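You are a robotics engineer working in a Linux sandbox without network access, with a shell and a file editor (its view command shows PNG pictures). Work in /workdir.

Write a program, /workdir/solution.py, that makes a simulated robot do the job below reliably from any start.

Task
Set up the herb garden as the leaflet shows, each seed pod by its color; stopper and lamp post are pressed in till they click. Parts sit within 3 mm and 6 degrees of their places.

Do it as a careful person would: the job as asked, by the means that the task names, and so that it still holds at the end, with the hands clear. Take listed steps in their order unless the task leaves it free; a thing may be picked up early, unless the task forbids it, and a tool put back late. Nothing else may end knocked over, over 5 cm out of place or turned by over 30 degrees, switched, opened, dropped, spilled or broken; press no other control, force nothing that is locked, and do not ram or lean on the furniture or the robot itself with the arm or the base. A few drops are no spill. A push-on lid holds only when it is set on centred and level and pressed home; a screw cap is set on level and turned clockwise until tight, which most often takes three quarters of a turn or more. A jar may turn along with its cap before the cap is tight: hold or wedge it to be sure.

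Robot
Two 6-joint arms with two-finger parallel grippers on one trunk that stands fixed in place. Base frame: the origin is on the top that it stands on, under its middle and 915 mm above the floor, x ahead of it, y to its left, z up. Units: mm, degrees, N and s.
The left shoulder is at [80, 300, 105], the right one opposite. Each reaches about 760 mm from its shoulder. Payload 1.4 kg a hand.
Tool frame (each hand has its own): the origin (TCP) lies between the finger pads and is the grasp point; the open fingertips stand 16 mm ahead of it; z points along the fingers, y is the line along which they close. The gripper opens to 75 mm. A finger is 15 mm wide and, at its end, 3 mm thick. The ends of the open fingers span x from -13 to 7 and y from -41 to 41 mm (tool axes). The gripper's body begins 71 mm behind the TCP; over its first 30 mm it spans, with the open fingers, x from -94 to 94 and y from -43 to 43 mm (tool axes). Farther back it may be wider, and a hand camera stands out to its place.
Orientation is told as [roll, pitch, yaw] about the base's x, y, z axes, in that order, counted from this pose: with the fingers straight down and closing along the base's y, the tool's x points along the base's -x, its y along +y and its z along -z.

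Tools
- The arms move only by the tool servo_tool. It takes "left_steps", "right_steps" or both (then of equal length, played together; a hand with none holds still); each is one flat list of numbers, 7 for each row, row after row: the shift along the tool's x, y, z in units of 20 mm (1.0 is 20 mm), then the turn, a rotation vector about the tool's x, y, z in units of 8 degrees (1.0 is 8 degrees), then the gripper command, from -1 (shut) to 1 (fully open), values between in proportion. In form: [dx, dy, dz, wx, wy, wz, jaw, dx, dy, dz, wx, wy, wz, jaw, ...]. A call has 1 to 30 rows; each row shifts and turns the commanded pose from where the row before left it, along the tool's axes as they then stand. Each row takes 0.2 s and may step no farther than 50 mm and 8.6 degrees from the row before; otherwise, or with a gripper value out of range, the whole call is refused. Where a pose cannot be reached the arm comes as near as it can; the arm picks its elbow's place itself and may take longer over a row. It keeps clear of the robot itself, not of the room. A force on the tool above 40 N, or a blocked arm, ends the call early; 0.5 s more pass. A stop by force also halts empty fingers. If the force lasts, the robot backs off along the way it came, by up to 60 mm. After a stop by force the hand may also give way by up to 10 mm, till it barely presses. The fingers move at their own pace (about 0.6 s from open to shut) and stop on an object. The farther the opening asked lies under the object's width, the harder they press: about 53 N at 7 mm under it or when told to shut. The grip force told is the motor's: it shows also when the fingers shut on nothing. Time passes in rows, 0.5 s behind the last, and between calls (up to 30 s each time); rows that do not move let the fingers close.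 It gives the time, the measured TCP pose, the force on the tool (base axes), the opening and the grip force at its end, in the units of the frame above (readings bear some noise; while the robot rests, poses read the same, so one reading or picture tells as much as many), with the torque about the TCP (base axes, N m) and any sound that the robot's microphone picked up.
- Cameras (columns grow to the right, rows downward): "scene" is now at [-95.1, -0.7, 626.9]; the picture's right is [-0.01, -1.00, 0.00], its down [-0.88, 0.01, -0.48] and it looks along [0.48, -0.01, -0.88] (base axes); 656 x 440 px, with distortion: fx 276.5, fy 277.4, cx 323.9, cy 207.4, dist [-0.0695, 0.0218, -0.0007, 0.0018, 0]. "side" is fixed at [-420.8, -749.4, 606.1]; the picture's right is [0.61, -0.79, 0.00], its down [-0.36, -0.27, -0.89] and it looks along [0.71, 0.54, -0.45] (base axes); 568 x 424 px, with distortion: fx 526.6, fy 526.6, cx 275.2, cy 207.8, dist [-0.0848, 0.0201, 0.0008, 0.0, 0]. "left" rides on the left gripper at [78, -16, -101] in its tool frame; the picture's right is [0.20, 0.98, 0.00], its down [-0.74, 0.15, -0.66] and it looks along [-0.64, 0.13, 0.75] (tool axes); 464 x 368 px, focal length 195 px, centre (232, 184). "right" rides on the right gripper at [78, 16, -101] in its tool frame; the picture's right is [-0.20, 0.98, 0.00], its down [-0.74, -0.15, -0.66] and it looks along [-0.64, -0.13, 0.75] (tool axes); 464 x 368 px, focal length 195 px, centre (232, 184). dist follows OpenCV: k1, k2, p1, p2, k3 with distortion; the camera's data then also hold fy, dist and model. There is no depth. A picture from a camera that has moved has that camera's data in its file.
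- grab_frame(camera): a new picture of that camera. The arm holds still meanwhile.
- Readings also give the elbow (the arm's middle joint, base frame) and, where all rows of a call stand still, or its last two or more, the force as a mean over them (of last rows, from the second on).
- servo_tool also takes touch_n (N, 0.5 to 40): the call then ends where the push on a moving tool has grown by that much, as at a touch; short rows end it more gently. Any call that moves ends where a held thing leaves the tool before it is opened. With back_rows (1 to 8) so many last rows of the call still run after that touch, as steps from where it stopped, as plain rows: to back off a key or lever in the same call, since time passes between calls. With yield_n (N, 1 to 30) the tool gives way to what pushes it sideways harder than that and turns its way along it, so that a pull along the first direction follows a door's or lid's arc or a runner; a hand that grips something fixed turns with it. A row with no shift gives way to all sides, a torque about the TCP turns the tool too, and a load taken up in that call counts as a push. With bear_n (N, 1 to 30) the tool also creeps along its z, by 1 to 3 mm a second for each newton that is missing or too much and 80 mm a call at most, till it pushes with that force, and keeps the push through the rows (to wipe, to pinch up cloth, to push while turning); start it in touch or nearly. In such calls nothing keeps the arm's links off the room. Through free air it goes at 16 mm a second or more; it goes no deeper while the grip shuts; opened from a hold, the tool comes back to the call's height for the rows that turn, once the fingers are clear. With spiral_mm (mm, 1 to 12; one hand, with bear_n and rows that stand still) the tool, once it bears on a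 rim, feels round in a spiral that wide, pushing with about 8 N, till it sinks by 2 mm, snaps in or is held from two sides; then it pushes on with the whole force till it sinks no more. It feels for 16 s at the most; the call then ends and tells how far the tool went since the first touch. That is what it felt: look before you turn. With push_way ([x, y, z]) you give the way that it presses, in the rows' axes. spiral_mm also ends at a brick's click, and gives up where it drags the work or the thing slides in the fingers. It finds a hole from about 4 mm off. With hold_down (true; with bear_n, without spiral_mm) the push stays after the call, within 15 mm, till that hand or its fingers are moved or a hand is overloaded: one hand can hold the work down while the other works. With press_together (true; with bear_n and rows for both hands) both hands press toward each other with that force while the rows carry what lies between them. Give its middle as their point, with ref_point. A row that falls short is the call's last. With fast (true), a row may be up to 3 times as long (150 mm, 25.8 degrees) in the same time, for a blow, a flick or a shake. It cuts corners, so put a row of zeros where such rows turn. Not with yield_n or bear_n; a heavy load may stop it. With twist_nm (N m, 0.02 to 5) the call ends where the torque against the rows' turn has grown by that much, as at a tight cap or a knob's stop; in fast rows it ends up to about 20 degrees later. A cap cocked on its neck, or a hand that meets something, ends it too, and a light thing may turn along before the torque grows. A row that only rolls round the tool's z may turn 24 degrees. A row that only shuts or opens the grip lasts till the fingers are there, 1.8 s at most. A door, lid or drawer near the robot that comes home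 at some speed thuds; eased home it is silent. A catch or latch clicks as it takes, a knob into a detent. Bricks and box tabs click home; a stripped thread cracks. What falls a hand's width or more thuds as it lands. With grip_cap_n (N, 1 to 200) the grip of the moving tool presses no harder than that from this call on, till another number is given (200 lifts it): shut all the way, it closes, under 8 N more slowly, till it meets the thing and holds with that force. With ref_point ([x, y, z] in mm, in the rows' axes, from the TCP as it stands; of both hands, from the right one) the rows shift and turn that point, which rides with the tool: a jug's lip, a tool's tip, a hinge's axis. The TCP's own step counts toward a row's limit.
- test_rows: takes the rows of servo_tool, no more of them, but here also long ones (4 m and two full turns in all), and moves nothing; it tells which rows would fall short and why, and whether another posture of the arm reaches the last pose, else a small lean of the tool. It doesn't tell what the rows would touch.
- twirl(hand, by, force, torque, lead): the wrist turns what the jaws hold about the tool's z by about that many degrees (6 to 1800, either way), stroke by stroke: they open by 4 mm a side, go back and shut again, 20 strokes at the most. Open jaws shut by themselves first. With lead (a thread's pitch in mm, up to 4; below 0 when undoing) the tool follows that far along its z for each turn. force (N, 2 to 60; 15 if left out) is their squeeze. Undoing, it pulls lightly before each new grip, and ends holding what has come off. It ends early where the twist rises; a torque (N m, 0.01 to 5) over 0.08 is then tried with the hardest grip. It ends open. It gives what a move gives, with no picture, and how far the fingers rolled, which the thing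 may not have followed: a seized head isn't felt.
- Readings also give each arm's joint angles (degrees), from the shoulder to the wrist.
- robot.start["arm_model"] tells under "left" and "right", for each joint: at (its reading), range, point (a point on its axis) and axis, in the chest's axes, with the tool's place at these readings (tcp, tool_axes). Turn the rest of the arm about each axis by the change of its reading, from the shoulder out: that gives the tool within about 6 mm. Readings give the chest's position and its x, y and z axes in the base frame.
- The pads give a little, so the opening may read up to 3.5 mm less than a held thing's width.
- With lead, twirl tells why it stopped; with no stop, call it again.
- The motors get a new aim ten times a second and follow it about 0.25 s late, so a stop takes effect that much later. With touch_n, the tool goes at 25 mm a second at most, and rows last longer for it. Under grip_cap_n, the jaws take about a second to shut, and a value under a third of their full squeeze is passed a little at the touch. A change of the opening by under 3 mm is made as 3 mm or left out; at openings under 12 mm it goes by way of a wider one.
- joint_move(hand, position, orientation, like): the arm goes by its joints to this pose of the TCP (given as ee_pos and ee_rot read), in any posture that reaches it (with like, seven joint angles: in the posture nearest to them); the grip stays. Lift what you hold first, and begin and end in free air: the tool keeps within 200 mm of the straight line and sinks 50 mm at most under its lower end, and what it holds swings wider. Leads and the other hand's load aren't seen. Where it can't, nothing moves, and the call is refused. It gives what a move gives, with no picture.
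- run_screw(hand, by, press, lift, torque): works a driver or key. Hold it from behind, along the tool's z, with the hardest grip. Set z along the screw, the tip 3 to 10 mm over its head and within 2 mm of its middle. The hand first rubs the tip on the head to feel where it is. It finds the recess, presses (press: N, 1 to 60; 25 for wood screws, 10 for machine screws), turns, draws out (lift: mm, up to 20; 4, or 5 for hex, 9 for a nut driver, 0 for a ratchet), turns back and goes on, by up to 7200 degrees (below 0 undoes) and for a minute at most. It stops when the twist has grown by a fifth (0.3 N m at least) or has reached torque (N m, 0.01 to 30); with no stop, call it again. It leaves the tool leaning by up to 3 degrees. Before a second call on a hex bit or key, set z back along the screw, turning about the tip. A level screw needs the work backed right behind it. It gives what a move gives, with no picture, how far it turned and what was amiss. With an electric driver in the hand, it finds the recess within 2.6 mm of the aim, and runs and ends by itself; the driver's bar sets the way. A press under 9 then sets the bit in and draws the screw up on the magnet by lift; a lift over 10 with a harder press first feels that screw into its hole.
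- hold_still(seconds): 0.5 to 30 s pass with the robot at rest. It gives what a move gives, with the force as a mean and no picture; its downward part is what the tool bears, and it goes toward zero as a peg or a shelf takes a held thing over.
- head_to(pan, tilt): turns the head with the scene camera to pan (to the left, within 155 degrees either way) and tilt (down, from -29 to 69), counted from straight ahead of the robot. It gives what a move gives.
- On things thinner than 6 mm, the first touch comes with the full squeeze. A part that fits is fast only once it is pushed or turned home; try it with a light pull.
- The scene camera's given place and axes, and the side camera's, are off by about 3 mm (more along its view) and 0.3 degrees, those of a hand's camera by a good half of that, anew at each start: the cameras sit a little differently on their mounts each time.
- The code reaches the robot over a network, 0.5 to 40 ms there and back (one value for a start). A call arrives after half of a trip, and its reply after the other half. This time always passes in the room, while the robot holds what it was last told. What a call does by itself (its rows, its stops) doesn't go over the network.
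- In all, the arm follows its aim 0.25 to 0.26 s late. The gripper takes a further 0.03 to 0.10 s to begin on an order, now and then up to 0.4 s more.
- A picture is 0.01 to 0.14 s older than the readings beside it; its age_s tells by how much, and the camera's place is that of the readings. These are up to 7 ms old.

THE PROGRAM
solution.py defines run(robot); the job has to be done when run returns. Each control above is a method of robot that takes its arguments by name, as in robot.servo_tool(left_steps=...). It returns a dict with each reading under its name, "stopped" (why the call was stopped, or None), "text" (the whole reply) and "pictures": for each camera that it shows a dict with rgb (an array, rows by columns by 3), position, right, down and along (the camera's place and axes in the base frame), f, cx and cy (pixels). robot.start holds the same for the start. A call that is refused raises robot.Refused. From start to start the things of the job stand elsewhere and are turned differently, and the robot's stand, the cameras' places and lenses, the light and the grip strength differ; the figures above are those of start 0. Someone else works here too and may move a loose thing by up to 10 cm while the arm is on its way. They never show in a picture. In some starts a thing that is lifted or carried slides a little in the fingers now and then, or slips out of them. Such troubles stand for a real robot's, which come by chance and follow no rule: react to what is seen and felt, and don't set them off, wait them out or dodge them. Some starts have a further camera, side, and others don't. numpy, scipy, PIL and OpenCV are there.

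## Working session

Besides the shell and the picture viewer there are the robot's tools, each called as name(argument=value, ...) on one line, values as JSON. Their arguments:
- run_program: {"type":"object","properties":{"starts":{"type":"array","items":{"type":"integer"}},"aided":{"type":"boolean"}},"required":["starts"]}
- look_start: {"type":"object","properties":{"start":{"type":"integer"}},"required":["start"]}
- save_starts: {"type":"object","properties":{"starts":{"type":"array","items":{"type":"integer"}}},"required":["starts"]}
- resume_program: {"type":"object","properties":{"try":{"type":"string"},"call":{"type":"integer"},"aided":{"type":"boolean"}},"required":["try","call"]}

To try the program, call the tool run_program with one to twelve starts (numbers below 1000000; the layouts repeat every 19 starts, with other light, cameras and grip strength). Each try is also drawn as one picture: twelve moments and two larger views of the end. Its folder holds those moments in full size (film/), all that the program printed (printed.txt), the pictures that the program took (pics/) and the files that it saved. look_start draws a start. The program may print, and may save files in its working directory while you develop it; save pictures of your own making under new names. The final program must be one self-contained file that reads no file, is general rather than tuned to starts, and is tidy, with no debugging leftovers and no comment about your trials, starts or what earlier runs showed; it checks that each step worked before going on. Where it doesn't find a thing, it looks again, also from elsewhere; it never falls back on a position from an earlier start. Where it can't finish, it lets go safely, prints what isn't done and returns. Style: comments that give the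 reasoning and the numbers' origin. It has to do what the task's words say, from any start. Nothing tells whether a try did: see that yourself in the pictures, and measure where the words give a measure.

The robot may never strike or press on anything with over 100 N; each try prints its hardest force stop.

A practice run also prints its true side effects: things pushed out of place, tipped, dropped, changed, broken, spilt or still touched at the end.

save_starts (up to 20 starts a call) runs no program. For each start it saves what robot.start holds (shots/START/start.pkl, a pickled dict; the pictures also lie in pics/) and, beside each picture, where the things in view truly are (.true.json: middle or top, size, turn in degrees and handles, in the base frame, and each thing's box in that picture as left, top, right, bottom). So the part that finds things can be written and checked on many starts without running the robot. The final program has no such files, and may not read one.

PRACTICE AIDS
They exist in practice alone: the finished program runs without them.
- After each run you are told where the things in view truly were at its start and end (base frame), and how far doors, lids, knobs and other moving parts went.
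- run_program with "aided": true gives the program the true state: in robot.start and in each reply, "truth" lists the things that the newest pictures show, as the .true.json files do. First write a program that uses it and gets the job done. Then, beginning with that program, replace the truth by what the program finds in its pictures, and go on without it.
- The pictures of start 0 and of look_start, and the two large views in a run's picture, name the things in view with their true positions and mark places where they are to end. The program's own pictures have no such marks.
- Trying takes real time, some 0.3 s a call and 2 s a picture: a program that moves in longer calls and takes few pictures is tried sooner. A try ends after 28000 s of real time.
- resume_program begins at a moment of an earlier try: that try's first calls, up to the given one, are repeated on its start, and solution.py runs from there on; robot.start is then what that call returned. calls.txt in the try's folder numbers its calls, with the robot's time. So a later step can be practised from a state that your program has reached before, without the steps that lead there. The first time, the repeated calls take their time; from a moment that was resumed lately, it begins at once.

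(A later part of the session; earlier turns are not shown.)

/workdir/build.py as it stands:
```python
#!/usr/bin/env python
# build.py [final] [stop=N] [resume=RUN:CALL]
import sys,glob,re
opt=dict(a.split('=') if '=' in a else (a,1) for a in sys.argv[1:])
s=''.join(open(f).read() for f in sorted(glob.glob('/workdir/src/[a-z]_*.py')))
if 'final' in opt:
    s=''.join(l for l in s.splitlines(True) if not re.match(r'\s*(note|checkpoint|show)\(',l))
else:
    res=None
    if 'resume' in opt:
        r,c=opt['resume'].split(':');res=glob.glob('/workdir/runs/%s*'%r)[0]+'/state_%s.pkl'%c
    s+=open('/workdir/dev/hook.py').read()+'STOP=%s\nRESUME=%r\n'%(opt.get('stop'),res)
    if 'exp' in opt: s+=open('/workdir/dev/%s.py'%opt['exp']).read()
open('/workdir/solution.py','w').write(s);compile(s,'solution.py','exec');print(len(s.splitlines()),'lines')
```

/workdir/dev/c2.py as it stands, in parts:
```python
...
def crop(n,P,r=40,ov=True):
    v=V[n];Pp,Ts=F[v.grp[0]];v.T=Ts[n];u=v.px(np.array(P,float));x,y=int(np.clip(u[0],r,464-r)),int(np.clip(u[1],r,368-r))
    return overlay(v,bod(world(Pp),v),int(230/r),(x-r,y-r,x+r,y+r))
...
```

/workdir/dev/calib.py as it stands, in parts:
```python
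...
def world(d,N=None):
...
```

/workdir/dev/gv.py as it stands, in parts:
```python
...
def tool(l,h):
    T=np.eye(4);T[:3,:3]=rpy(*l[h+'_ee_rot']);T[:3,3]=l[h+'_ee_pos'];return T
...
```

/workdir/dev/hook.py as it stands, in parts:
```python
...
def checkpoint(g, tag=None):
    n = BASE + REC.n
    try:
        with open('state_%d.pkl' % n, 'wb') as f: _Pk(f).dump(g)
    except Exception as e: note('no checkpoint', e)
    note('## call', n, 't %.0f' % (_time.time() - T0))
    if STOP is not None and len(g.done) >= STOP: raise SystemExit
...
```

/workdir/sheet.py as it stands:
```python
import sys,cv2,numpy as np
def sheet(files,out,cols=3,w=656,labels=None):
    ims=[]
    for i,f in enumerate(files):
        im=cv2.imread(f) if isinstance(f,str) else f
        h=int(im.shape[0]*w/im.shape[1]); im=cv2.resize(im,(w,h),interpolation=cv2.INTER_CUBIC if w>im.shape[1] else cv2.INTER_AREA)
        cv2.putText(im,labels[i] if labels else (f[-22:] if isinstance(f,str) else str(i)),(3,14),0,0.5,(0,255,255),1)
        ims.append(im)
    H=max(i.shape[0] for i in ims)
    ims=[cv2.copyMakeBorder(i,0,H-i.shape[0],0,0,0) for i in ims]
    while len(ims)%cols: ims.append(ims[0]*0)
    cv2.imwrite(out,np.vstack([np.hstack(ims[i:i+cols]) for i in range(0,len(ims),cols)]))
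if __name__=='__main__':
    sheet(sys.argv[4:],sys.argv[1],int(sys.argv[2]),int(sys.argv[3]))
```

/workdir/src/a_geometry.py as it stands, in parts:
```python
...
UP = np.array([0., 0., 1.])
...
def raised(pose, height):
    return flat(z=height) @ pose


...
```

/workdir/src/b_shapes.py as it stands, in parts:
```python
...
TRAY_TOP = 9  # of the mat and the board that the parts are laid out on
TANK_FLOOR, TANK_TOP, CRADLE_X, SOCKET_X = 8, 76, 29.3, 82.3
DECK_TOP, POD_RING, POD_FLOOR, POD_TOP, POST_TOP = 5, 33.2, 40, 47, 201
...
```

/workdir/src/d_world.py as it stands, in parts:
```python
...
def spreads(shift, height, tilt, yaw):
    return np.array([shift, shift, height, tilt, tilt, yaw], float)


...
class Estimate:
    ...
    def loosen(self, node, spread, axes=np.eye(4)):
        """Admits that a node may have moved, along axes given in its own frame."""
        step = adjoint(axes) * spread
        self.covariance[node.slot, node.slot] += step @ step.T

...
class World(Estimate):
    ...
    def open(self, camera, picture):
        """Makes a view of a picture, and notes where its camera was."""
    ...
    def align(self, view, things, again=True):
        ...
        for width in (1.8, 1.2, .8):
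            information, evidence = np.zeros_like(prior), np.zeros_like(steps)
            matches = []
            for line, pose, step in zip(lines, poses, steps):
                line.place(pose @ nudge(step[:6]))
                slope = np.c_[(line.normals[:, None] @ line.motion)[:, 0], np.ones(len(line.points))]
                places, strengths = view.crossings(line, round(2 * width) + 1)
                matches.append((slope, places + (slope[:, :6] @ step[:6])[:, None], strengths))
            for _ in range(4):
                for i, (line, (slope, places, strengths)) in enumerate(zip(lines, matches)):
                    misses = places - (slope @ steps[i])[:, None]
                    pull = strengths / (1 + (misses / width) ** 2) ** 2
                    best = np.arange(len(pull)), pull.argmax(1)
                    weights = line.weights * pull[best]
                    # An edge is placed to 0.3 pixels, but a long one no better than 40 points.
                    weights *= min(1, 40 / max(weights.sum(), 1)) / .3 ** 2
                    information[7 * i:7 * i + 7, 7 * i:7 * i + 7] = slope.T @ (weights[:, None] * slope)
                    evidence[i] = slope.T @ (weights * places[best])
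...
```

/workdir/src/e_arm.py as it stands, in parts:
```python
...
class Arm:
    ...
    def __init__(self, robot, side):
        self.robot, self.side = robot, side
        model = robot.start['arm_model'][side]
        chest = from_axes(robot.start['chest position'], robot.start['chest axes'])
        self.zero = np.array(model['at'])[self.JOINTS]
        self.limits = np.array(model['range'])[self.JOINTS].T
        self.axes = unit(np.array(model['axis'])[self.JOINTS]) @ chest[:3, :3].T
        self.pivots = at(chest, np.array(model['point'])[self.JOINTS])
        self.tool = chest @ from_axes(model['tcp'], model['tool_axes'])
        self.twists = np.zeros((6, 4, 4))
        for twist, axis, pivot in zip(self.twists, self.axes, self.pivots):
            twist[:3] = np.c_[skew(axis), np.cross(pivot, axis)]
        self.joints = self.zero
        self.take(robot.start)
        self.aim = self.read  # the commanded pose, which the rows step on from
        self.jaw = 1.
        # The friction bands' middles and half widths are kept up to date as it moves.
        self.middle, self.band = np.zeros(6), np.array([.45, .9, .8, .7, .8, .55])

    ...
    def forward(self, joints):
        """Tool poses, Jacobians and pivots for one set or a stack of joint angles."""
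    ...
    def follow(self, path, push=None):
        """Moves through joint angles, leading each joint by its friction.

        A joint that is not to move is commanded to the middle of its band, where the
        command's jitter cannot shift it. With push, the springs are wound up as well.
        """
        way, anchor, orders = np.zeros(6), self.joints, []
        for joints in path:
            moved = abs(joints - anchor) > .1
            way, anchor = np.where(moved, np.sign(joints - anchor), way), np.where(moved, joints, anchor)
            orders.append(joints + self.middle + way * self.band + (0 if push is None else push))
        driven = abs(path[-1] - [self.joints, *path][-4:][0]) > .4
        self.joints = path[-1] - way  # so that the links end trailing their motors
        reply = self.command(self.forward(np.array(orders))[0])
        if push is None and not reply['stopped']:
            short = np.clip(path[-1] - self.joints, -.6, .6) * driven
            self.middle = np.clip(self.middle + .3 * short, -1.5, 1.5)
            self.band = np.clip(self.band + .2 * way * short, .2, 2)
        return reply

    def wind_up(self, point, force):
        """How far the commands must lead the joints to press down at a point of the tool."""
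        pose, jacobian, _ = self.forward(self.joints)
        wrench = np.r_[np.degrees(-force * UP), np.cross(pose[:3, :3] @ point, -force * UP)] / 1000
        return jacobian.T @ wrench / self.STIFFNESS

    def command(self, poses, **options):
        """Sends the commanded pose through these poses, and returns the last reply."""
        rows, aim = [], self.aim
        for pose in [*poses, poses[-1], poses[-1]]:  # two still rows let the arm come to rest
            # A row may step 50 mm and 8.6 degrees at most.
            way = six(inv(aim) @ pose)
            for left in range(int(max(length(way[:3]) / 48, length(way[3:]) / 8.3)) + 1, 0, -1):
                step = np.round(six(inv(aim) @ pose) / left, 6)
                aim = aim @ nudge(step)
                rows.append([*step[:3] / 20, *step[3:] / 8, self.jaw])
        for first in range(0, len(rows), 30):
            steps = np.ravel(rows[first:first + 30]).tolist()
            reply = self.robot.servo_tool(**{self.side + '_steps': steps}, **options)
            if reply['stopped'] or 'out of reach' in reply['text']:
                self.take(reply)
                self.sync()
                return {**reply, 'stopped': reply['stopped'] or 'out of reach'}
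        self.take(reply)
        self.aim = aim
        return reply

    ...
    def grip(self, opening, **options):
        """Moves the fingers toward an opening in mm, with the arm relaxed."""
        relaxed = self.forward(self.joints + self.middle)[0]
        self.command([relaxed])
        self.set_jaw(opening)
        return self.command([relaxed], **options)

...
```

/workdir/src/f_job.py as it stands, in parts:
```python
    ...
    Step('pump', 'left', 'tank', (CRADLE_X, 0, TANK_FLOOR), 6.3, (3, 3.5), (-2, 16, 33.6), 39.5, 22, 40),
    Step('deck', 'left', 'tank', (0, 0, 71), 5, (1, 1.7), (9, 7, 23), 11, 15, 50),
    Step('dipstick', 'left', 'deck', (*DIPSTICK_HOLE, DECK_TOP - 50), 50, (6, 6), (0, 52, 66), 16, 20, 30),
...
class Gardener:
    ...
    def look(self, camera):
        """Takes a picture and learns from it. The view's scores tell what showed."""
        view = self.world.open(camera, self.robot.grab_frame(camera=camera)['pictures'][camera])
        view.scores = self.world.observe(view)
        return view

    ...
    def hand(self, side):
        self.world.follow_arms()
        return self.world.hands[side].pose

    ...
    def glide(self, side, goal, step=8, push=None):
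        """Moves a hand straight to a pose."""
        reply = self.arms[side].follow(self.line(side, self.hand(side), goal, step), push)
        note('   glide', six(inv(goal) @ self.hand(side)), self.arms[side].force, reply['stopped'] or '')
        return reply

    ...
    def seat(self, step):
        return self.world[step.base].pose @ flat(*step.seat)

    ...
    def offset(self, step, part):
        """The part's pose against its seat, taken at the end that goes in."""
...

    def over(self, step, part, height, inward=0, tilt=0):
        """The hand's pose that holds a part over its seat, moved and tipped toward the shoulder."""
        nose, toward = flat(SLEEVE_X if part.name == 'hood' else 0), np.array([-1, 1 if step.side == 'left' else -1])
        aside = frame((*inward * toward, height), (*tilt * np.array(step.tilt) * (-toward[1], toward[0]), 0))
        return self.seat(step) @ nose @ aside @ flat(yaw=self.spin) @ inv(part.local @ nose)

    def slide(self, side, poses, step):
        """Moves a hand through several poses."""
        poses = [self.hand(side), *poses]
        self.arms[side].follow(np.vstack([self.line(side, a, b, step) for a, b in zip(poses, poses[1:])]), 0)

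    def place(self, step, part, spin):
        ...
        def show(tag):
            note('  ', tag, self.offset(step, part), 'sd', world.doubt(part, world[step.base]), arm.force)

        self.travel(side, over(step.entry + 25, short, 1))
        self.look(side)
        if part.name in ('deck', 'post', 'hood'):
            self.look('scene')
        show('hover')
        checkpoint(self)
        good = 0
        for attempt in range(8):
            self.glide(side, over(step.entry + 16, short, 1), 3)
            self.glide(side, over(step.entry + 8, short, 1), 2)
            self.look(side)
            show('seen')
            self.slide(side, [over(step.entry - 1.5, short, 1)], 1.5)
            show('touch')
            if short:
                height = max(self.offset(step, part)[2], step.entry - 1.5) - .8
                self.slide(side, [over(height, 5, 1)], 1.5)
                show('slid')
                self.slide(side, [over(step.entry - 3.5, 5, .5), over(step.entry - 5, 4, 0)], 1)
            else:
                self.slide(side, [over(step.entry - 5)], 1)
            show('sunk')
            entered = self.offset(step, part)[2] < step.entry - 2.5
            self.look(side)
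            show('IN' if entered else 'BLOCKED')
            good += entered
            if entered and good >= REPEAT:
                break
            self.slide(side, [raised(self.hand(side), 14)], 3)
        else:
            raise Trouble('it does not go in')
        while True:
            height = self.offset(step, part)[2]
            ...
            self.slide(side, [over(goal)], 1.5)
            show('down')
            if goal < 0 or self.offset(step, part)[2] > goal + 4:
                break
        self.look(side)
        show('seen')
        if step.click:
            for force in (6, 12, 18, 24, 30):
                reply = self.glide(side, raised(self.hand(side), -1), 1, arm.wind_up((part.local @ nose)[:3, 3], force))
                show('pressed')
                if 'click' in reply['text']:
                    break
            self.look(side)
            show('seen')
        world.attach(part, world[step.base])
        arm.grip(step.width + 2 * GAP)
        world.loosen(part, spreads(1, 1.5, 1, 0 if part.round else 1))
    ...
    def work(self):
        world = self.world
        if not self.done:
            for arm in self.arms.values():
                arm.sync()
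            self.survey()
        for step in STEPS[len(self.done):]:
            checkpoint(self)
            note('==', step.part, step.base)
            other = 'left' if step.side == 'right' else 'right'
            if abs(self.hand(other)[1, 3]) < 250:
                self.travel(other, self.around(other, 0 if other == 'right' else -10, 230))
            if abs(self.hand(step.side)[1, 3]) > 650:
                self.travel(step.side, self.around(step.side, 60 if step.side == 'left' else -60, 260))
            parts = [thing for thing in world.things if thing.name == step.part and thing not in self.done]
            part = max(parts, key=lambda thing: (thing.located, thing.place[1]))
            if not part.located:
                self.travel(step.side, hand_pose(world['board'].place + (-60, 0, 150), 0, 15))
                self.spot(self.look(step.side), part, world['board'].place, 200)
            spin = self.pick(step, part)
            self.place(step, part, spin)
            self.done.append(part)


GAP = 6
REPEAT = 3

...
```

```bash
cd /workdir && grep -v 'spot\|glide' runs/015_start0/out.txt | sed 's/sd \[[^]]*\]//' | cut -c1-170 
```

```text
   look 17 scene post 0.37
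   look 19 scene post 0.18
## call 20 t 25
== pump tank
   travel left [190.  525.3 300. ] room 18 at 301 [ 3.1  0.3 -2.4 -0.4  0.1 -0.2] 
   plan cost 1.8 lean 27 turn 0 spin 0
   travel left [349.  264.  108.4] room 18 at 300 [ 2.3 -0.1 -0.6  0.3  0.4 -0.2] 
   look 24 left post 0.28
   look 26 left deck 0.27 post 0.24
   width 39.6
   look 30 left tank 0.31 deck 0.31
   in hand [ 2.4 -0.7 -1.4  0.3 -0.3  0.3] [2.  1.5 1.5 0.3 0.3 0.5]
   look 32 left deck 0.38 pump 0.55
   travel left [332.   58.1  68.9] room 18 at 150 [ 3.3  0.7  0.1 -0.1  0.4 -0.2] 
   look 34 left pump 0.66
   hover [-2.  -3.  34.3 -3.3 -3.4  0.1]  [ 0.3 -0.1  1.5]
## call 34 t 62
   look 37 left pump 0.81
   seen [ 3.9 -1.5 13.3 -2.8 -3.8 -0.2]  [ 0.1 -0.4  2.2]
   touch [ 3.5 -2.4  7.  -3.  -3.3  0.3]  [0.2 0.6 2.8]
   slid [ 1.   1.2  6.9 -3.6 -4.1  0.3]  [ 4.8 -3.8 -0.5]
   sunk [ 1.1  1.6  3.1 -0.9 -1.7  0.2]  [-2.7  3.5 -1.4]
   look 41 left tank 0.31 pump 0.78
   IN [ 0.1  0.7  3.6 -0.8 -1.7 -0. ]  [-2.7  3.5 -1.4]
   look 45 left pump 0.77
   seen [ 4.  -4.  14.2 -3.2 -3.5  0. ]  [ 1.3 -2.2  1.1]
   touch [ 2.8 -3.8  6.6 -3.4 -3.5 -0. ]  [ 0.2 -1.7  7. ]
   slid [ 0.9  0.3  7.3 -4.2 -4.6  0.2]  [ 4.6 -4.4 -0.6]
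   sunk [ 0.6  0.9  2.4 -0.9 -1.1  0.1]  [-3.1  3.1 -1.9]
   look 49 left pump 0.68
   IN [ 0.8  0.9  2.9 -0.8 -0.9  0.2]  [-3.1  3.1 -1.9]
   look 53 left pump 0.78
   seen [ 4.3 -1.7 13.9 -3.1 -3.6  0.2]  [ 2.  -1.   1.1]
   touch [ 3.7 -1.9  6.4 -3.1 -3.6  0.2]  [-0.3  0.2  3.3]
   slid [ 1.4  1.1  9.2 -4.5 -4.9  0.2]  [ 4.8 -3.5 -0.4]
   sunk [ 1.4  1.5  2.5 -1.1 -1.2  0.3]  [-3.2  3.4 -1.8]
   look 57 left tank 0.42 pump 0.74
   IN [-2.8  0.9  3.7 -0.9 -0.5  0.3]  [-3.2  3.4 -1.8]
   down [-1.3  0.1 -0.   0.  -0.1 -0.3]  [-5.7  3.7  0.4]
   look 59 left tank 0.37 pump 0.73
   seen [ 0.   0.4 -0.2 -0.  -0.2 -0.5]  [-5.7  3.7  0.4]
   look 63 left stopper 0.37
   released [ 1.6  0.2 -0.3  0.  -1.2 -1.3]  [-0.1  0.1 -3.5]
## call 63 t 133
== deck tank
   plan cost 1.1 lean 15 turn 0 spin 0
   travel left [254.5 372.   87.4] room 18 at 120 [-2.4  1.6 -0.3 -0.3 -0.6 -0.1] 
   look 65 left post -0.03
   look 67 left post -0.10
   width 11.5
   look 71 left deck 0.44 post -0.14
   in hand [ 0.1 -0.8 -0.7 -0.  -0.1  0.2] [1.7 1.4 1.5 0.2 0.2 0.2]
   look 73 left post -0.04 deck 0.60
   travel left [314.7  56.7 122.6] room 18 at 123 [-0.1  1.2 -3.8  0.4 -0.4 -0.4] 
   look 75 left deck 0.61
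   look 76 scene post 0.15 deck 0.74
   hover [ 4.8 -2.  34.2 -1.3 -2.6  0.6]  [-3.1  4.4 -4.5]
## call 76 t 164
   look 79 left deck 0.58
   seen [ 2.  -1.3 13.7 -0.7 -1.6 -0. ]  [ 1.6 -1.   1.1]
   touch [ 2.9 -2.9  4.1 -0.9 -1.7  0. ]  [0.1 0.1 1.8]
   slid [-0.5  0.5  2.5 -1.9 -2.4  0. ]  [ 4.4 -4.8  0.2]
   sunk [-0.6  0.9  1.7 -1.2 -0.8 -0. ]  [-4.2  3.2 -4. ]
   look 83 left deck 0.76
   IN [-0.6  1.9  3.3 -1.6 -1.3 -0.1]  [-4.2  3.2 -4. ]
   look 87 left deck 0.61
   seen [ 3.  -1.7 12.  -0.6 -1.6  0. ]  [0.6 0.7 1.2]
   touch [ 2.9 -4.4  5.2 -1.4 -1.6 -0.1]  [ 2.6 -2.5  3.5]
   slid [-1.3  1.3  4.1 -1.6 -2.3 -0.1]  [ 4.6 -4.6  0.4]
   sunk [-0.9  1.9  1.6 -0.9 -0.7 -0. ]  [-4.3  3.  -3.9]
   look 91 left deck 0.77
   IN [-0.8  2.5  1.6 -1.  -0.7 -0.2]  [-4.3  3.  -3.9]
   look 95 left deck 0.62
   seen [ 3.6 -3.2 14.1 -1.  -1.7  0.1]  [ 2.2 -1.1  0.9]
   touch [ 2.8 -3.8  4.9 -1.3 -1.7 -0. ]  [ 2.5 -3.   3.2]
   slid [-1.3  1.6  4.6 -1.7 -2.5  0. ]  [ 4.  -4.3  0.5]
   sunk [-1.3  2.4  1.3 -0.7 -0.5 -0.1]  [-4.2  3.  -3.4]
   look 99 left deck 0.78
   IN [-1.   2.5  1.6 -0.8 -0.7 -0.2]  [-4.2  3.  -3.4]
   down [-0.   0.9 -2.   0.3 -0.1 -0.2]  [-3.5  4.8 -3.8]
   look 101 left deck 0.82
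   seen [ 0.   1.3 -1.8  0.1 -0.3 -0.1]  [-3.5  4.8 -3.8]
   look 105 left dipstick -0.02
   released [-0.   0.5 -4.4 -0.6  0.  -0.1]  [-0.2  0.3 -3.2]
## call 105 t 240
== dipstick deck
   plan cost 0.2 lean 20 turn 0 spin -45
   travel left [360.6 399.9 132.3] room 18 at 180 [-2.3  1.8 -0.8 -0.2  0.1  0.3] 
   look 107 left post 0.23
   look 109 left post 0.20
   width 15.8
   look 114 left post 0.21
   in hand [ 0.2 -1.2 -1.1 -0.4  0.1  0. ] [1.8 1.4 1.5 0.3 0.4 0.3]
   look 116 left post 0.28 dipstick 0.71
   travel left [345.1 -20.2 166.2] room 18 at 166 [-1.1 -1.2 -4.   0.2 -0.3 -0.1] 
   look 118 left deck 0.25 dome 0.30 dome 0.31 dome 0.18 dome -0.00 dipstick 0.30
   hover [ 3.4 -0.6 78.3  1.2 -8.2  0.1]  [-3.7  5.2 -3.6]
## call 118 t 271
   look 121 left deck 0.27 dome 0.23 dome 0.30 dome 0.19 dome -0.09 dipstick 0.29
   seen [ 4.3  0.7 56.7  0.2 -8.1  0. ]  [ 5.  -4.2  2.9]
   touch [ 2.9 -0.1 47.6 -0.  -8.4 -0. ]  [ 4.9 -5.2  2.4]
   slid [-8.9  0.9 47.6 -0.1 -8.6 -0. ]  [ 4.8 -3.9  2.4]
   sunk [-5.6 -0.3 47.4 -0.3 -0.7 -0. ]  [-5.4  5.  -4.2]
   look 125 left deck 0.34 dome 0.23 dome 0.29 dome 0.15 dome -0.07 dipstick 0.24
   IN [-4.6  0.1 48.2 -0.3 -0.7 -0. ]  [-5.4  5.  -4.2]
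   look 129 left deck 0.28 dome 0.26 red 0.15 dome 0.29 dome 0.14 dome -0.09 dipstick 0.26
   seen [ 2.2 -0.1 55.9  0.1 -8.   0. ]  [-1.4  1.   0.4]
   touch [ 4.4 -0.  49.9 -0.  -8.4 -0. ]  [ 4.1 -4.8  2.6]
   slid [-6.2 -0.1 49.6 -0.  -8.6 -0. ]  [ 5.2 -4.1  2.5]
   sunk [-4.7 -0.1 47.8 -0.1 -0.6 -0. ]  [-5.3  5.1 -3.5]
   look 133 left deck 0.34 dome 0.27 dome 0.28 dome 0.17 dome -0.08 dipstick 0.25
   BLOCKED [-4.2 -0.5 48.1 -0.2 -0.5 -0. ]  [-5.3  5.1 -3.5]
   look 137 left deck 0.28 dome 0.23 red 0.10 dome 0.29 dome 0.18 dome -0.08 dipstick 0.23
   seen [ 4.  -0.7 60.1  0.3 -8.4  0. ]  [ 0.4 -0.5  2.5]
   touch [ 3.5 -1.6 46.6 -0.1 -8.3 -0. ]  [ 3.6 -5.   2.5]
   slid [-6.2 -0.1 46.9 -0.  -8.4 -0. ]  [ 4.6 -4.5  2.5]
   sunk [-4.6 -0.8 46.3 -0.1 -0.6 -0. ]  [-5.6  5.2 -3.5]
   look 141 left deck 0.33 dome 0.26 dome 0.27 dome 0.20 dome -0.07 dipstick 0.26
   IN [-4.1 -0.2 46.3 -0.1 -0.4 -0. ]  [-5.6  5.2 -3.5]
   look 145 left deck 0.26 dome 0.24 red 0.26 dome 0.28 dome 0.17 dome -0.12 dipstick 0.19
   seen [ 5.1 -1.4 60.3 -0.  -8.7 -0. ]  [ 0.8 -1.8  2.2]
   touch [ 3.8  0.2 46.1 -0.  -8.3 -0. ]  [ 3.3 -4.8  2.5]
   slid [-7.3 -1.8 44.2  0.2 -8.2  0. ]  [ 4.9 -4.2  2.7]
   sunk [-3.9 -0.4 46.4  0.  -0.5  0. ]  [-5.5  4.3 -3.8]
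   look 149 left deck 0.30 dome 0.24 dome 0.29 dome 0.18 dome -0.07 dipstick 0.25
   IN [-3.2  0.2 46.7  0.2 -0.4  0. ]  [-5.5  4.3 -3.8]
   down [-1.   0.5 35.8  0.2  0.2 -0. ]  [-1.6  1.8 -0. ]
   down [-1.   0.2 23.3  0.1  0.4 -0. ]  [ 4.6 -4.6  2.2]
   down [-0.3 -0.1 11.4  0.   0.3 -0. ]  [ 4.7 -5.2  2.2]
   down [-0.6 -0.   0.5  0.   0.4 -0. ]  [ 4.7 -4.8  1.8]
   down [-1.1  0.1 -5.9  0.   0.5 -0. ]  [ 4.5 -4.3  1.9]
   look 155 left board 0.43 deck 0.19 dome 0.13 dome 0.15 dome 0.04 dome -0.08
   seen [-1.5 -0.  -7.  -0.2  0.7  0. ]  [ 4.5 -4.3  1.9]
   look 159 left deck 0.22 dome 0.21 dome 0.26 dome 0.17 dome -0.14
   released [-1.7  0.  -6.9 -0.5  0.5  0. ]  [-2.9  3.3 -3.2]
## call 159 t 377
== stopper deck
   plan cost 0.0 lean 15 turn 0 spin -30
   travel left [357.4 336.4  87.4] room 18 at 150 [ 0.7 -0.4  1.4  0.7 -0.6  0.4] 
   look 161 left post 0.42
   look 163 left post 0.28
   width 13.0
   look 167 left post 0.28
   in hand [ 1.4 -1.7  1.  -0.1  0.  -0.2] [1.7 1.4 1.6 0.4 0.4 0.4]
   look 169 left post 0.31 stopper 0.80
   travel left [345.6 148.1 129.4] room 18 at 129 [ 2.6 -1.7  0.3  0.4  0.1  0.3] 
   look 171 left tank 0.25 board 0.35 hood 0.25 stopper 0.97
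   hover [ 1.9 -3.3 37.3 -1.7 -5.5 -0.1]  [ 3.  -0.7  1.5]
## call 171 t 405
   look 174 left tank 0.33 board 0.43 hood 0.24 stopper 1.05
   seen [ 3.4 -1.8 14.4 -1.7 -5.4 -0.1]  [ 2.2 -0.4  2.2]
   touch [ 1.9 -1.1  3.6 -1.4 -5.3 -0.1]  [0.3 0.3 3.6]
   slid [-1.6  2.1  4.  -1.3 -6.4 -0.1]  [ 4.3 -3.   1.6]
   sunk [-3.6  1.5  3.7 -0.2 -1.  -0. ]  [-4.1  3.2 -1.9]
   look 178 left tank 0.35 hood 0.36 stopper 1.05
   IN [-4.1  1.1  5.8  0.2 -0.9  0. ]  [-4.1  3.2 -1.9]
   look 182 left tank 0.27 stopper 1.05
   seen [ 3.7 -1.4 14.7 -1.1 -5.3 -0.1]  [ 4.3 -2.2  2.2]
   touch [ 3.2 -2.1  5.5 -1.7 -5.4 -0.1]  [ 0.3 -0.7  4.3]
   slid [-1.9  1.1  6.4 -1.4 -6.6 -0.1]  [ 4.4 -2.9  1.7]
   sunk [-4.1  2.   5.   0.  -0.9  0. ]  [-4.5  2.9 -1.3]
   look 186 left tank 0.35 stopper 1.04
   BLOCKED [-4.3  1.8  6.5 -0.1 -0.9 -0. ]  [-4.5  2.9 -1.3]
   look 190 left tank 0.31 stopper 1.07
   seen [ 2.1 -1.2 12.3 -1.6 -4.9 -0.1]  [ 4.  -1.1  1.2]
   touch [ 2.9 -1.2  5.7 -1.5 -5.3 -0.1]  [ 2.1 -1.1  3.1]
   slid [-3.4  1.9  6.7 -1.5 -6.5 -0.1]  [ 4.3 -3.1  2.2]
   sunk [-3.4  1.8  5.  -0.  -0.9 -0. ]  [-3.9  3.2 -1. ]
   look 194 left tank 0.39 stopper 1.02
   BLOCKED [-3.4  1.5  6.4 -0.  -1.  -0. ]  [-3.9  3.2 -1. ]
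   look 198 left tank 0.38 stopper 1.06
   seen [ 5.6  0.  13.4 -1.4 -5.7 -0.1]  [ 3.1 -0.3  1.7]
   touch [ 3.4 -0.8  5.4 -1.4 -5.5 -0.1]  [ 4.1 -0.7  3.8]
   slid [-3.7  2.   6.3 -1.5 -6.2 -0.1]  [ 4.1 -3.2  1.9]
   sunk [-2.   1.7  4.8 -0.1 -1.2 -0. ]  [-4.   2.8 -1.2]
   look 202 left tank 0.40 stopper 1.05
   BLOCKED [-2.3  1.5  6.1 -0.2 -1.3 -0. ]  [-4.   2.8 -1.2]
   look 206 left tank 0.35 stopper 1.04
   seen [ 3.3 -0.8 14.9 -1.3 -5.3 -0.1]  [ 0.9 -0.   2.3]
   touch [ 3.7 -0.5  5.  -1.3 -5.6 -0.1]  [0.5 0.3 4.4]
   slid [-2.6  2.2  6.6 -1.6 -6.6 -0.1]  [ 4.8 -3.8  1.5]
   sunk [-4.2  2.1  4.8  0.2 -0.6  0. ]  [-4.   3.  -1.9]
   look 210 left tank 0.39 stopper 1.05
   BLOCKED [-4.4  1.9  6.3  0.2 -0.6  0. ]  [-4.   3.  -1.9]
   look 214 left tank 0.34 stopper 1.05
   seen [ 5.5  0.2 16.7 -1.5 -5.8 -0.1]  [-0.2 -1.   2.5]
   touch [ 3.1 -0.4  5.1 -1.5 -5.6 -0.1]  [0.8 0.4 1.9]
   slid [-2.8  1.5  6.2 -1.3 -6.3 -0.1]  [ 4.5 -3.7  1.5]
   sunk [-3.7  1.8  5.1  0.  -1.   0. ]  [-4.   3.  -1.5]
   look 218 left tank 0.38 hood 0.45 stopper 1.05
   BLOCKED [-4.   2.   6.4 -0.  -0.9 -0. ]  [-4.   3.  -1.5]
   look 222 left tank 0.35 stopper 1.04
   seen [ 5.8 -0.5 15.7 -1.4 -5.7 -0.1]  [0.6 0.3 2.2]
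   touch [ 4.3 -1.1  5.9 -1.5 -5.7 -0.1]  [ 2.  -1.   2.5]
   slid [-2.5  1.5  5.7 -1.3 -6.3 -0.1]  [ 4.8 -3.3  1.3]
   sunk [-3.5  2.1  5.4 -0.2 -1.  -0. ]  [-4.4  3.  -1.6]
   look 226 left tank 0.40 stopper 1.04
   BLOCKED [-3.9  1.8  6.4 -0.2 -1.  -0. ]  [-4.4  3.  -1.6]
   look 230 left tank 0.38 stopper 1.04
   seen [ 4.4 -0.9 13.6 -1.3 -5.4 -0.1]  [ 4.8 -2.1  1.9]
   touch [ 4.5 -0.7  5.4 -1.3 -5.6 -0.1]  [ 2.1 -0.5  3.3]
   slid [-2.5  1.4  4.8 -1.5 -6.4 -0.1]  [ 4.9 -3.2  1.3]
   sunk [-3.3  1.4  5.  -0.  -0.7 -0. ]  [-4.5  3.2 -2.1]
   look 234 left tank 0.42 stopper 1.03
   BLOCKED [-3.9  1.6  6.5  0.  -0.8  0. ]  [-4.5  3.2 -2.1]
Traceback (most recent call last):
  File "solution.py", line 1351, in run
    BASE = int(RESUME.split('_')[-1][:-4]); g = _Un(open(RESUME, 'rb')).load(); g.work()
                                                                                ~~~~~~^^
  File "solution.py", line 1280, in work
    self.place(step, part, spin)
    ~~~~~~~~~~^^^^^^^^^^^^^^^^^^
  File "solution.py", line 1233, in place
    raise Trouble('it does not go in')
<run_path>.Trouble: it does not go in
```

```bash
cd /workdir && cat > dev/crop.py <<'E'
import sys,cv2,glob
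sys.path[:0]=['/workdir']
from sheet import sheet
# crop.py RUN cols width x0,y0,x1,y1(in 0..1) calls...
d=glob.glob('/workdir/runs/'+sys.argv[1]+'*')[0];b=[float(v) for v in sys.argv[4].split(',')];ims=[]
for c in sys.argv[5:]:
    im=cv2.imread('%s/ov/%s.jpg'%(d,c));H,W=im.shape[:2];ims.append(im[int(b[1]*H):int(b[3]*H),int(b[0]*W):int(b[2]*W)])
sheet(ims,'/workdir/v/a.png',int(sys.argv[2]),int(sys.argv[3]),sys.argv[5:])
E
python dev/crop.py 015 3 520 .3,.4,.7,.9 169 171 174 178 121 141
```

```text
(no output)
```

View /workdir/v/a.png

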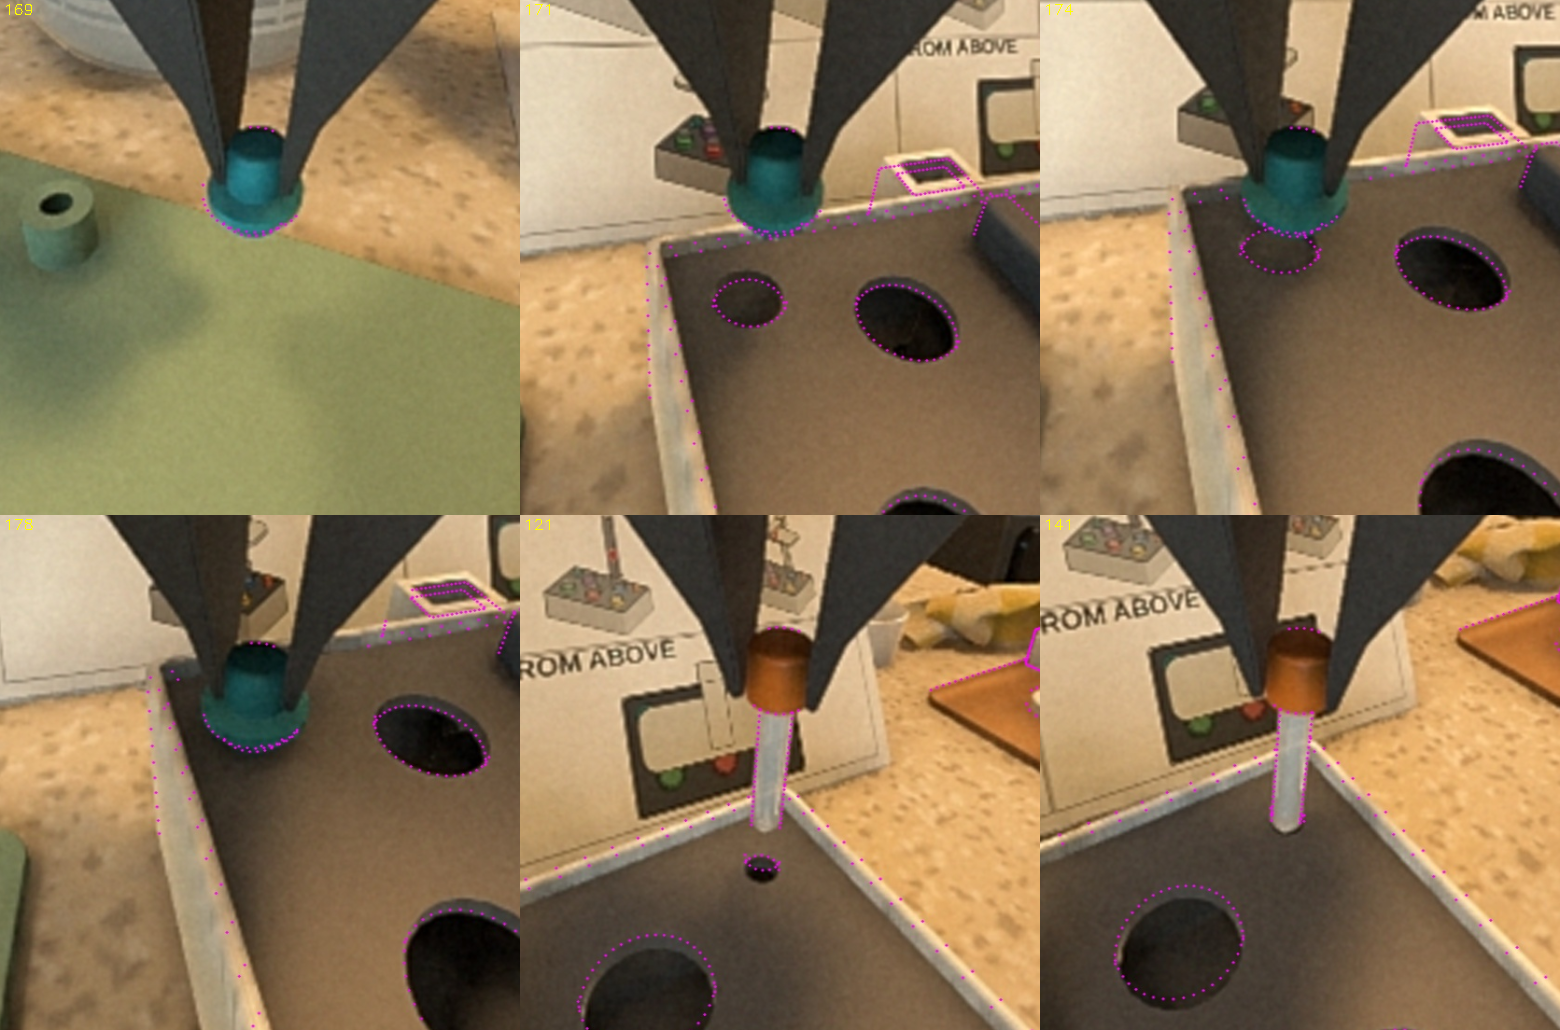

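```bash
cd /workdir && python - <<'E'
s=open('src/e_arm.py').read()
a=s.index('    def wind_up(');b=s.index('    def command(')
s=s[:a]+'''    def wind_up(self, point, force):
        """How far the commands must lead the joints for a force at a point of the tool."""
        pose, jacobian, _ = self.forward(self.joints)
        wrench = np.r_[np.degrees(force), np.cross(pose[:3, :3] @ point, force)] / 1000
        return jacobian.T @ wrench / self.STIFFNESS

'''+s[b:]
s=s.replace("""            orders.append(joints + self.middle + way * self.band + (0 if push is None else push))
""","""            orders.append(joints + self.middle + way * self.band)
        if push is not None:
            orders = orders + np.linspace(self.push, push + np.zeros(6), len(path) + 1)[1:]
        self.push = np.zeros(6) + (0 if push is None else push)
""")
s=s.replace("""        self.jaw = 1.
""","""        self.jaw, self.push = 1., np.zeros(6)
""")
s=s.replace("""        self.command([relaxed])
""","""        self.push = np.zeros(6)
        self.command([relaxed])
""")
open('src/e_arm.py','w').write(s)
s=open('src/f_job.py').read()
s=s.replace("(0, 0, 71), 5, (1, 1.7)","(0, 0, 66.7), 9.3, (1, 1.7)")
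s=s.replace("""    def over(self, step, part, height, inward=0, tilt=0):""","""    def over(self, step, part, height, outward=0, tilt=0):""").replace("moved and tipped toward the shoulder","moved and tipped away from the shoulder")
s=s.replace("np.array([-1, 1 if step.side == 'left' else -1])","AWAY[step.side]").replace("*inward * toward","*outward * toward")
s=s.replace("GAP = 6\n","GAP = 6\nAWAY = {'left': np.array([1, -1]), 'right': np.array([1, 1])}\n")
s=s.replace("def slide(self, side, poses, step):","def slide(self, side, poses, step, push=0):").replace("for a, b in zip(poses, poses[1:])]), 0)","for a, b in zip(poses, poses[1:])]), push)")
a=s.index("            self.slide(side, [over(step.entry - 1.5, short, 1)], 1.5)");b=s.index("            show('IN' if")
s=s[:a]+'''            self.slide(side, [over(step.entry - 1, short, 1)], 1.5)
            show('touch')
            if short:
                push = arm.wind_up((part.local @ nose)[:3, 3], self.seat(step)[:3, :2] @ AWAY[side] * SHOVE)
                self.slide(side, [raised(self.hand(side), -3.5)], .5, push)
                show('slid')
                self.slide(side, [over(step.entry - 4, 0, .5), over(step.entry - 6, 0, 0)], .5, push / 2)
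            else:
                self.slide(side, [over(step.entry - 6)], 1)
            show('sunk')
            self.look(side)
            entered = self.offset(step, part)[2] < step.entry - 2
'''+s[b:]
s=s.replace("GAP = 6\n","GAP = 6\nSHOVE = 2.5\n").replace("REPEAT = 3","REPEAT = 2").replace("range(8):\n            self.glide","range(4):\n            self.glide")
s=s.replace("arm.wind_up((part.local @ nose)[:3, 3], force))","arm.wind_up((part.local @ nose)[:3, 3], -force * UP))")
s=s.replace("""        if not self.done:
            for arm""","""        for arm in self.arms.values(): arm.push = np.zeros(6)
        if not world['tank'].located:
            for arm""")
s=s.replace("""        checkpoint(self)
        good = 0""","""        good = 0""")
open('src/f_job.py','w').write(s)
s=open('src/b_shapes.py').read().replace("8, 76, 29.3, 82.3","8, 76, 30, 82.3")
open('src/b_shapes.py','w').write(s)
E
python build.py stop=5 resume=015:63
```

```text
1363 lines
```

```bash
cd /workdir && head -5 runs/015_start0/calls.txt; sed -n '52,66p' runs/015_start0/calls.txt | cut -c1-100; ls runs/015_start0/*.pkl
```

```text
1 0.8 s joint_move
2 1.5 s joint_move
3 8.1 s servo_tool
4 11.6 s servo_tool
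5 18.1 s servo_tool
52 115.8 s servo_tool
53 115.8 s grab_frame
54 118.4 s servo_tool
55 120.9 s servo_tool
56 124.1 s servo_tool
57 124.1 s grab_frame
58 126.4 s servo_tool
59 126.4 s grab_frame
60 127.9 s servo_tool
61 129.0 s servo_tool
62 132.3 s servo_tool
63 132.3 s grab_frame
64 137.9 s servo_tool
65 137.9 s grab_frame
66 140.7 s servo_tool
runs/015_start0/log.pkl
runs/015_start0/state_105.pkl
runs/015_start0/state_118.pkl
runs/015_start0/state_159.pkl
runs/015_start0/state_171.pkl
runs/015_start0/state_20.pkl
runs/015_start0/state_34.pkl
runs/015_start0/state_63.pkl
runs/015_start0/state_76.pkl
```

resume_program(try="015_start0", call=63, aided=true)

```text
start 0: the program ran to its end; ended at 212 s after 46 calls; force stops 0; side effects: garden deck is still touched; picture: runs/016_start0/film.png
truly, at the start (base frame, mm): herb garden tank middle [320.0, 60.0, 38.0], turned -88.0 degrees; water pump middle [352.0, 261.0, 32.0], turned -96.0 degrees; pod deck middle [248.0, 371.0, 21.0], turned -96.0 degrees; basil seed pod middle [262.0, -426.0, 33.0], turned -87.0 degrees; clear dome middle [319.0, -303.0, 23.0], turned -87.0 degrees; chili seed pod middle [268.0, -546.0, 33.0], turned -87.0 degrees; clear dome middle [322.0, -363.0, 23.0], turned -87.0 degrees; dill seed pod middle [256.0, -307.0, 33.0], turned -87.0 degrees; clear dome middle [325.0, -423.0, 23.0], turned -87.0 degrees; thyme seed pod middle [259.0, -366.0, 33.0], turned -87.0 degrees; clear dome middle [328.0, -483.0, 23.0], turned -87.0 degrees; mint seed pod middle [265.0, -486.0, 33.0], turned -87.0 degrees; clear dome middle [331.0, -543.0, 23.0], turned -87.0 degrees; orange dipstick middle [366.0, 400.0, 42.0], turned -96.0 degrees; grow lamp hood middle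 [432.0, -418.0, 26.0], turned -87.0 degrees; teal filler stopper middle [359.0, 335.0, 21.0], turned -96.0 degrees
truly, at the end (base frame, mm): herb garden tank middle [321.0, 60.0, 38.0], turned -88.0 degrees; water pump middle [339.0, 61.0, 31.0], turned -89.0 degrees; pod deck middle [308.0, 59.0, 102.0], turned -88.0 degrees; basil seed pod middle [262.0, -426.0, 33.0], turned -87.0 degrees; clear dome middle [319.0, -303.0, 23.0], turned -87.0 degrees; chili seed pod middle [268.0, -546.0, 33.0], turned -87.0 degrees; clear dome middle [322.0, -363.0, 23.0], turned -87.0 degrees; dill seed pod middle [256.0, -307.0, 33.0], turned -87.0 degrees; clear dome middle [325.0, -423.0, 23.0], turned -87.0 degrees; thyme seed pod middle [259.0, -366.0, 33.0], turned -87.0 degrees; clear dome middle [328.0, -483.0, 23.0], turned -87.0 degrees; mint seed pod middle [265.0, -486.0, 33.0], turned -87.0 degrees; clear dome middle [331.0, -543.0, 23.0], turned -87.0 degrees; orange dipstick middle [366.0, 400.0, 42.0], turned -96.0 degrees; grow lamp hood middle [432.0, -418.0, 26.0], turned -87.0 degrees; teal filler stopper middle [359.0, 335.0, 21.0], turned -96.0 degrees
BASE = int(RESUME.split('_')[-1][:-4]); g = _Un(open(RESUME, 'rb')).load(); g.work()
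                                                                                ~~~~~~^^
  File "solution.py", line 1284, in work
    self.place(step, part, spin)
    ~~~~~~~~~~^^^^^^^^^^^^^^^^^^
  File "solution.py", line 1236, in place
    raise Trouble('it does not go in')
<run_path>.Trouble: it does not go in

calls 46 real 119 cpu 6
```

```bash
cd /workdir && cat > dev/o.sh <<'E'
#!/bin/bash
# o.sh RUN [extra grep -v pattern]
grep -v "spot\|glide\|travel${2:+\\|$2}" /workdir/runs/$1*/out.txt | sed 's/sd \[[^]]*\]//; s/  */ /g' | cut -c1-150
E
chmod +x dev/o.sh; dev/o.sh 016
```

```text
## call 63 t 0
== deck tank
 plan cost 1.1 lean 15 turn 0 spin 0
 look 65 left dipstick 0.44 post -0.04
 look 67 left post -0.11
 width 11.5
 look 72 left deck 0.43 post -0.15
 in hand [ 0.9 -0.8 0. -0.1 -0.2 0. ] [1.7 1.4 1.5 0.2 0.2 0.2]
 look 74 left post -0.04 deck 0.58
 look 76 left deck 0.63
 look 77 scene post -0.15 deck 0.73
 hover [-4.2 6. 39.5 0.8 1.3 0.3] [-3.8 4.6 -4.2]
 look 80 left dipstick 0.15 deck 0.55
 seen [-2.6 3. 18.5 0.9 1.7 -0.2] [ 1.3 -1.4 0.4]
 touch [-3.2 2.6 10.1 0.8 1.7 -0.1] [ 1.6 -0.9 4. ]
 slid [ 1.1 -1.8 8.2 -0.2 0.7 -0.1] [ 0.4 -0.8 2.6]
 sunk [ 1.3 -1.3 3.3 -0.2 -0. -0.1] [ 3.9 -2.7 1.1]
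 look 84 left deck 0.81
 IN [ 0.5 0. 2.1 -0. -0.2 -0.1] [ 3.9 -2.7 1.1]
 look 88 left dipstick 0.12 deck 0.55
 seen [-2.2 4.4 16.2 1. 2. -0. ] [0.4 0.6 1.1]
 touch [-3.9 2.4 9.1 0.9 1.9 0.1] [ 2.4 -0.5 1.3]
 slid [-1.2 0. 8.7 0.3 1.3 -0.1] [-0.5 1.1 2.2]
 sunk [-0.9 0.4 8.2 -0.3 0.2 -0.1] [ 3.6 -2.4 4.6]
 look 92 left tank 0.44 deck 0.71
 BLOCKED [-0.6 0.3 7.7 -0.1 0.1 0.1] [ 3.6 -2.4 4.6]
 look 96 left dipstick 0.26 deck 0.54
 seen [-3.5 4.2 17.3 1.1 2.1 0.2] [ 3.7 -3.4 0.7]
 touch [-2.5 3.3 7.7 1. 1.8 0.1] [ 2.9 -1.8 1.3]
 slid [0.6 0.2 7. 0.2 1. 0.1] [0.6 0.6 2.5]
 sunk [ 0.5 0.3 7.8 -0.4 -0.1 0. ] [ 4.1 -1.7 3.9]
 look 100 left deck 0.72
 BLOCKED [-0. 0.2 8.1 -0.2 -0.3 -0. ] [ 4.1 -1.7 3.9]
 look 104 left dipstick 0.14 deck 0.54
 seen [-2.4 3.6 15.3 0.8 1.9 0.1] [ 2.3 -1. 1. ]
 touch [-3.7 3.1 7.8 0.9 1.8 -0.1] [ 2.6 -1. 1.7]
 slid [-0.6 -0. 7.5 0.2 1.1 -0.1] [ 1.6 -0.1 4.1]
 sunk [-0.4 0.3 7.4 -0.3 0.2 -0.1] [ 3.8 -1.1 3.3]
 look 108 left tank 0.44 deck 0.72
 BLOCKED [-0.5 0.2 7.7 -0.3 0. 0. ] [ 3.8 -1.1 3.3]
Traceback (most recent call last):
 File "solution.py", line 1357, in run
 BASE = int(RESUME.split('_')[-1][:-4]); g = _Un(open(RESUME, 'rb')).load(); g.work()
 ~~~~~~^^
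 File "solution.py", line 1284, in work
 self.place(step, part, spin)
 ~~~~~~~~~~^^^^^^^^^^^^^^^^^^
 File "solution.py", line 1236, in place
 raise Trouble('it does not go in')
<run_path>.Trouble: it does not go in
```

```bash
cd /workdir && python - <<'E'
s=open('src/f_job.py').read()
s=s.replace("9.3, (1, 1.7)","9.3, (2, 3.2)")
a=s.index("            self.slide(side, [over(step.entry - 1, short, 1)], 1.5)");b=s.index("            show('sunk')")
s=s[:a]+'''            level = step.entry + (4 if part.name == 'deck' else -1)
            self.slide(side, [over(level, short, 1)], 1.5)
            show('touch')
            if short:
                push = arm.wind_up((part.local @ nose)[:3, 3], self.seat(step)[:3, :2] @ AWAY[side] * SHOVE)
                self.slide(side, [over(level - 1.5, 2, 1)], 1, push)
                show('slid')
                self.slide(side, [over(step.entry - 2.5, 1, .6), over(step.entry - 6, 0, 0)], 1, push)
            else:
                self.slide(side, [over(step.entry - 6)], 1)
            world.loosen(world['tank'], spreads(1, 0, 0, .4))
'''+s[b:]
s=s.replace("SHOVE = 2.5","SHOVE = 1.3")
s=s.replace("""            self.glide(side, over(step.entry + 16, short, 1), 3)
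            self.glide(side, over(step.entry + 8, short, 1), 2)
""","""            level = step.entry + (4 if part.name == 'deck' else -1)
            self.glide(side, over(level + 16, short, 1), 3)
            self.glide(side, over(level + 9, short, 1), 2)
""").replace("""            show('seen')
            level = step.entry + (4 if part.name == 'deck' else -1)
""","""            show('seen')
""")
open('src/f_job.py','w').write(s)
E
python build.py stop=5 resume=015:63
```

```text
1365 lines
```

resume_program(try="015_start0", call=63, aided=true)

```text
start 0: the program ran to its end; ended at 289 s after 80 calls; force stops 0; side effects: garden gauge is still touched; picture: runs/017_start0/film.png
truly, at the start (base frame, mm): herb garden tank middle [320.0, 60.0, 38.0], turned -88.0 degrees; water pump middle [352.0, 261.0, 32.0], turned -96.0 degrees; pod deck middle [248.0, 371.0, 21.0], turned -96.0 degrees; basil seed pod middle [262.0, -426.0, 33.0], turned -87.0 degrees; clear dome middle [319.0, -303.0, 23.0], turned -87.0 degrees; chili seed pod middle [268.0, -546.0, 33.0], turned -87.0 degrees; clear dome middle [322.0, -363.0, 23.0], turned -87.0 degrees; dill seed pod middle [256.0, -307.0, 33.0], turned -87.0 degrees; clear dome middle [325.0, -423.0, 23.0], turned -87.0 degrees; thyme seed pod middle [259.0, -366.0, 33.0], turned -87.0 degrees; clear dome middle [328.0, -483.0, 23.0], turned -87.0 degrees; mint seed pod middle [265.0, -486.0, 33.0], turned -87.0 degrees; clear dome middle [331.0, -543.0, 23.0], turned -87.0 degrees; orange dipstick middle [366.0, 400.0, 42.0], turned -96.0 degrees; grow lamp hood middle [432.0, -418.0, 26.0], turned -87.0 degrees; teal filler stopper middle [359.0, 335.0, 21.0], turned -96.0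 degrees
truly, at the end (base frame, mm): herb garden tank middle [321.0, 60.0, 38.0], turned -88.0 degrees; water pump middle [339.0, 61.0, 31.0], turned -89.0 degrees; pod deck middle [309.0, 59.0, 78.0], turned -88.0 degrees; basil seed pod middle [262.0, -426.0, 33.0], turned -87.0 degrees; clear dome middle [319.0, -303.0, 23.0], turned -87.0 degrees; chili seed pod middle [268.0, -546.0, 33.0], turned -87.0 degrees; clear dome middle [322.0, -363.0, 23.0], turned -87.0 degrees; dill seed pod middle [256.0, -307.0, 33.0], turned -87.0 degrees; clear dome middle [325.0, -423.0, 23.0], turned -87.0 degrees; thyme seed pod middle [259.0, -366.0, 33.0], turned -87.0 degrees; clear dome middle [328.0, -483.0, 23.0], turned -87.0 degrees; mint seed pod middle [265.0, -486.0, 33.0], turned -87.0 degrees; clear dome middle [331.0, -543.0, 23.0], turned -87.0 degrees; orange dipstick middle [367.0, -40.0, 119.0], turned -133.0 degrees; grow lamp hood middle [432.0, -418.0, 26.0], turned -87.0 degrees; teal filler stopper middle [359.0, 335.0, 21.0], turned -96.0 degrees
BASE = int(RESUME.split('_')[-1][:-4]); g = _Un(open(RESUME, 'rb')).load(); g.work()
                                                                                ~~~~~~^^
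  File "solution.py", line 1286, in work
    self.place(step, part, spin)
    ~~~~~~~~~~^^^^^^^^^^^^^^^^^^
  File "solution.py", line 1238, in place
    raise Trouble('it does not go in')
<run_path>.Trouble: it does not go in

calls 80 real 218 cpu 11
```

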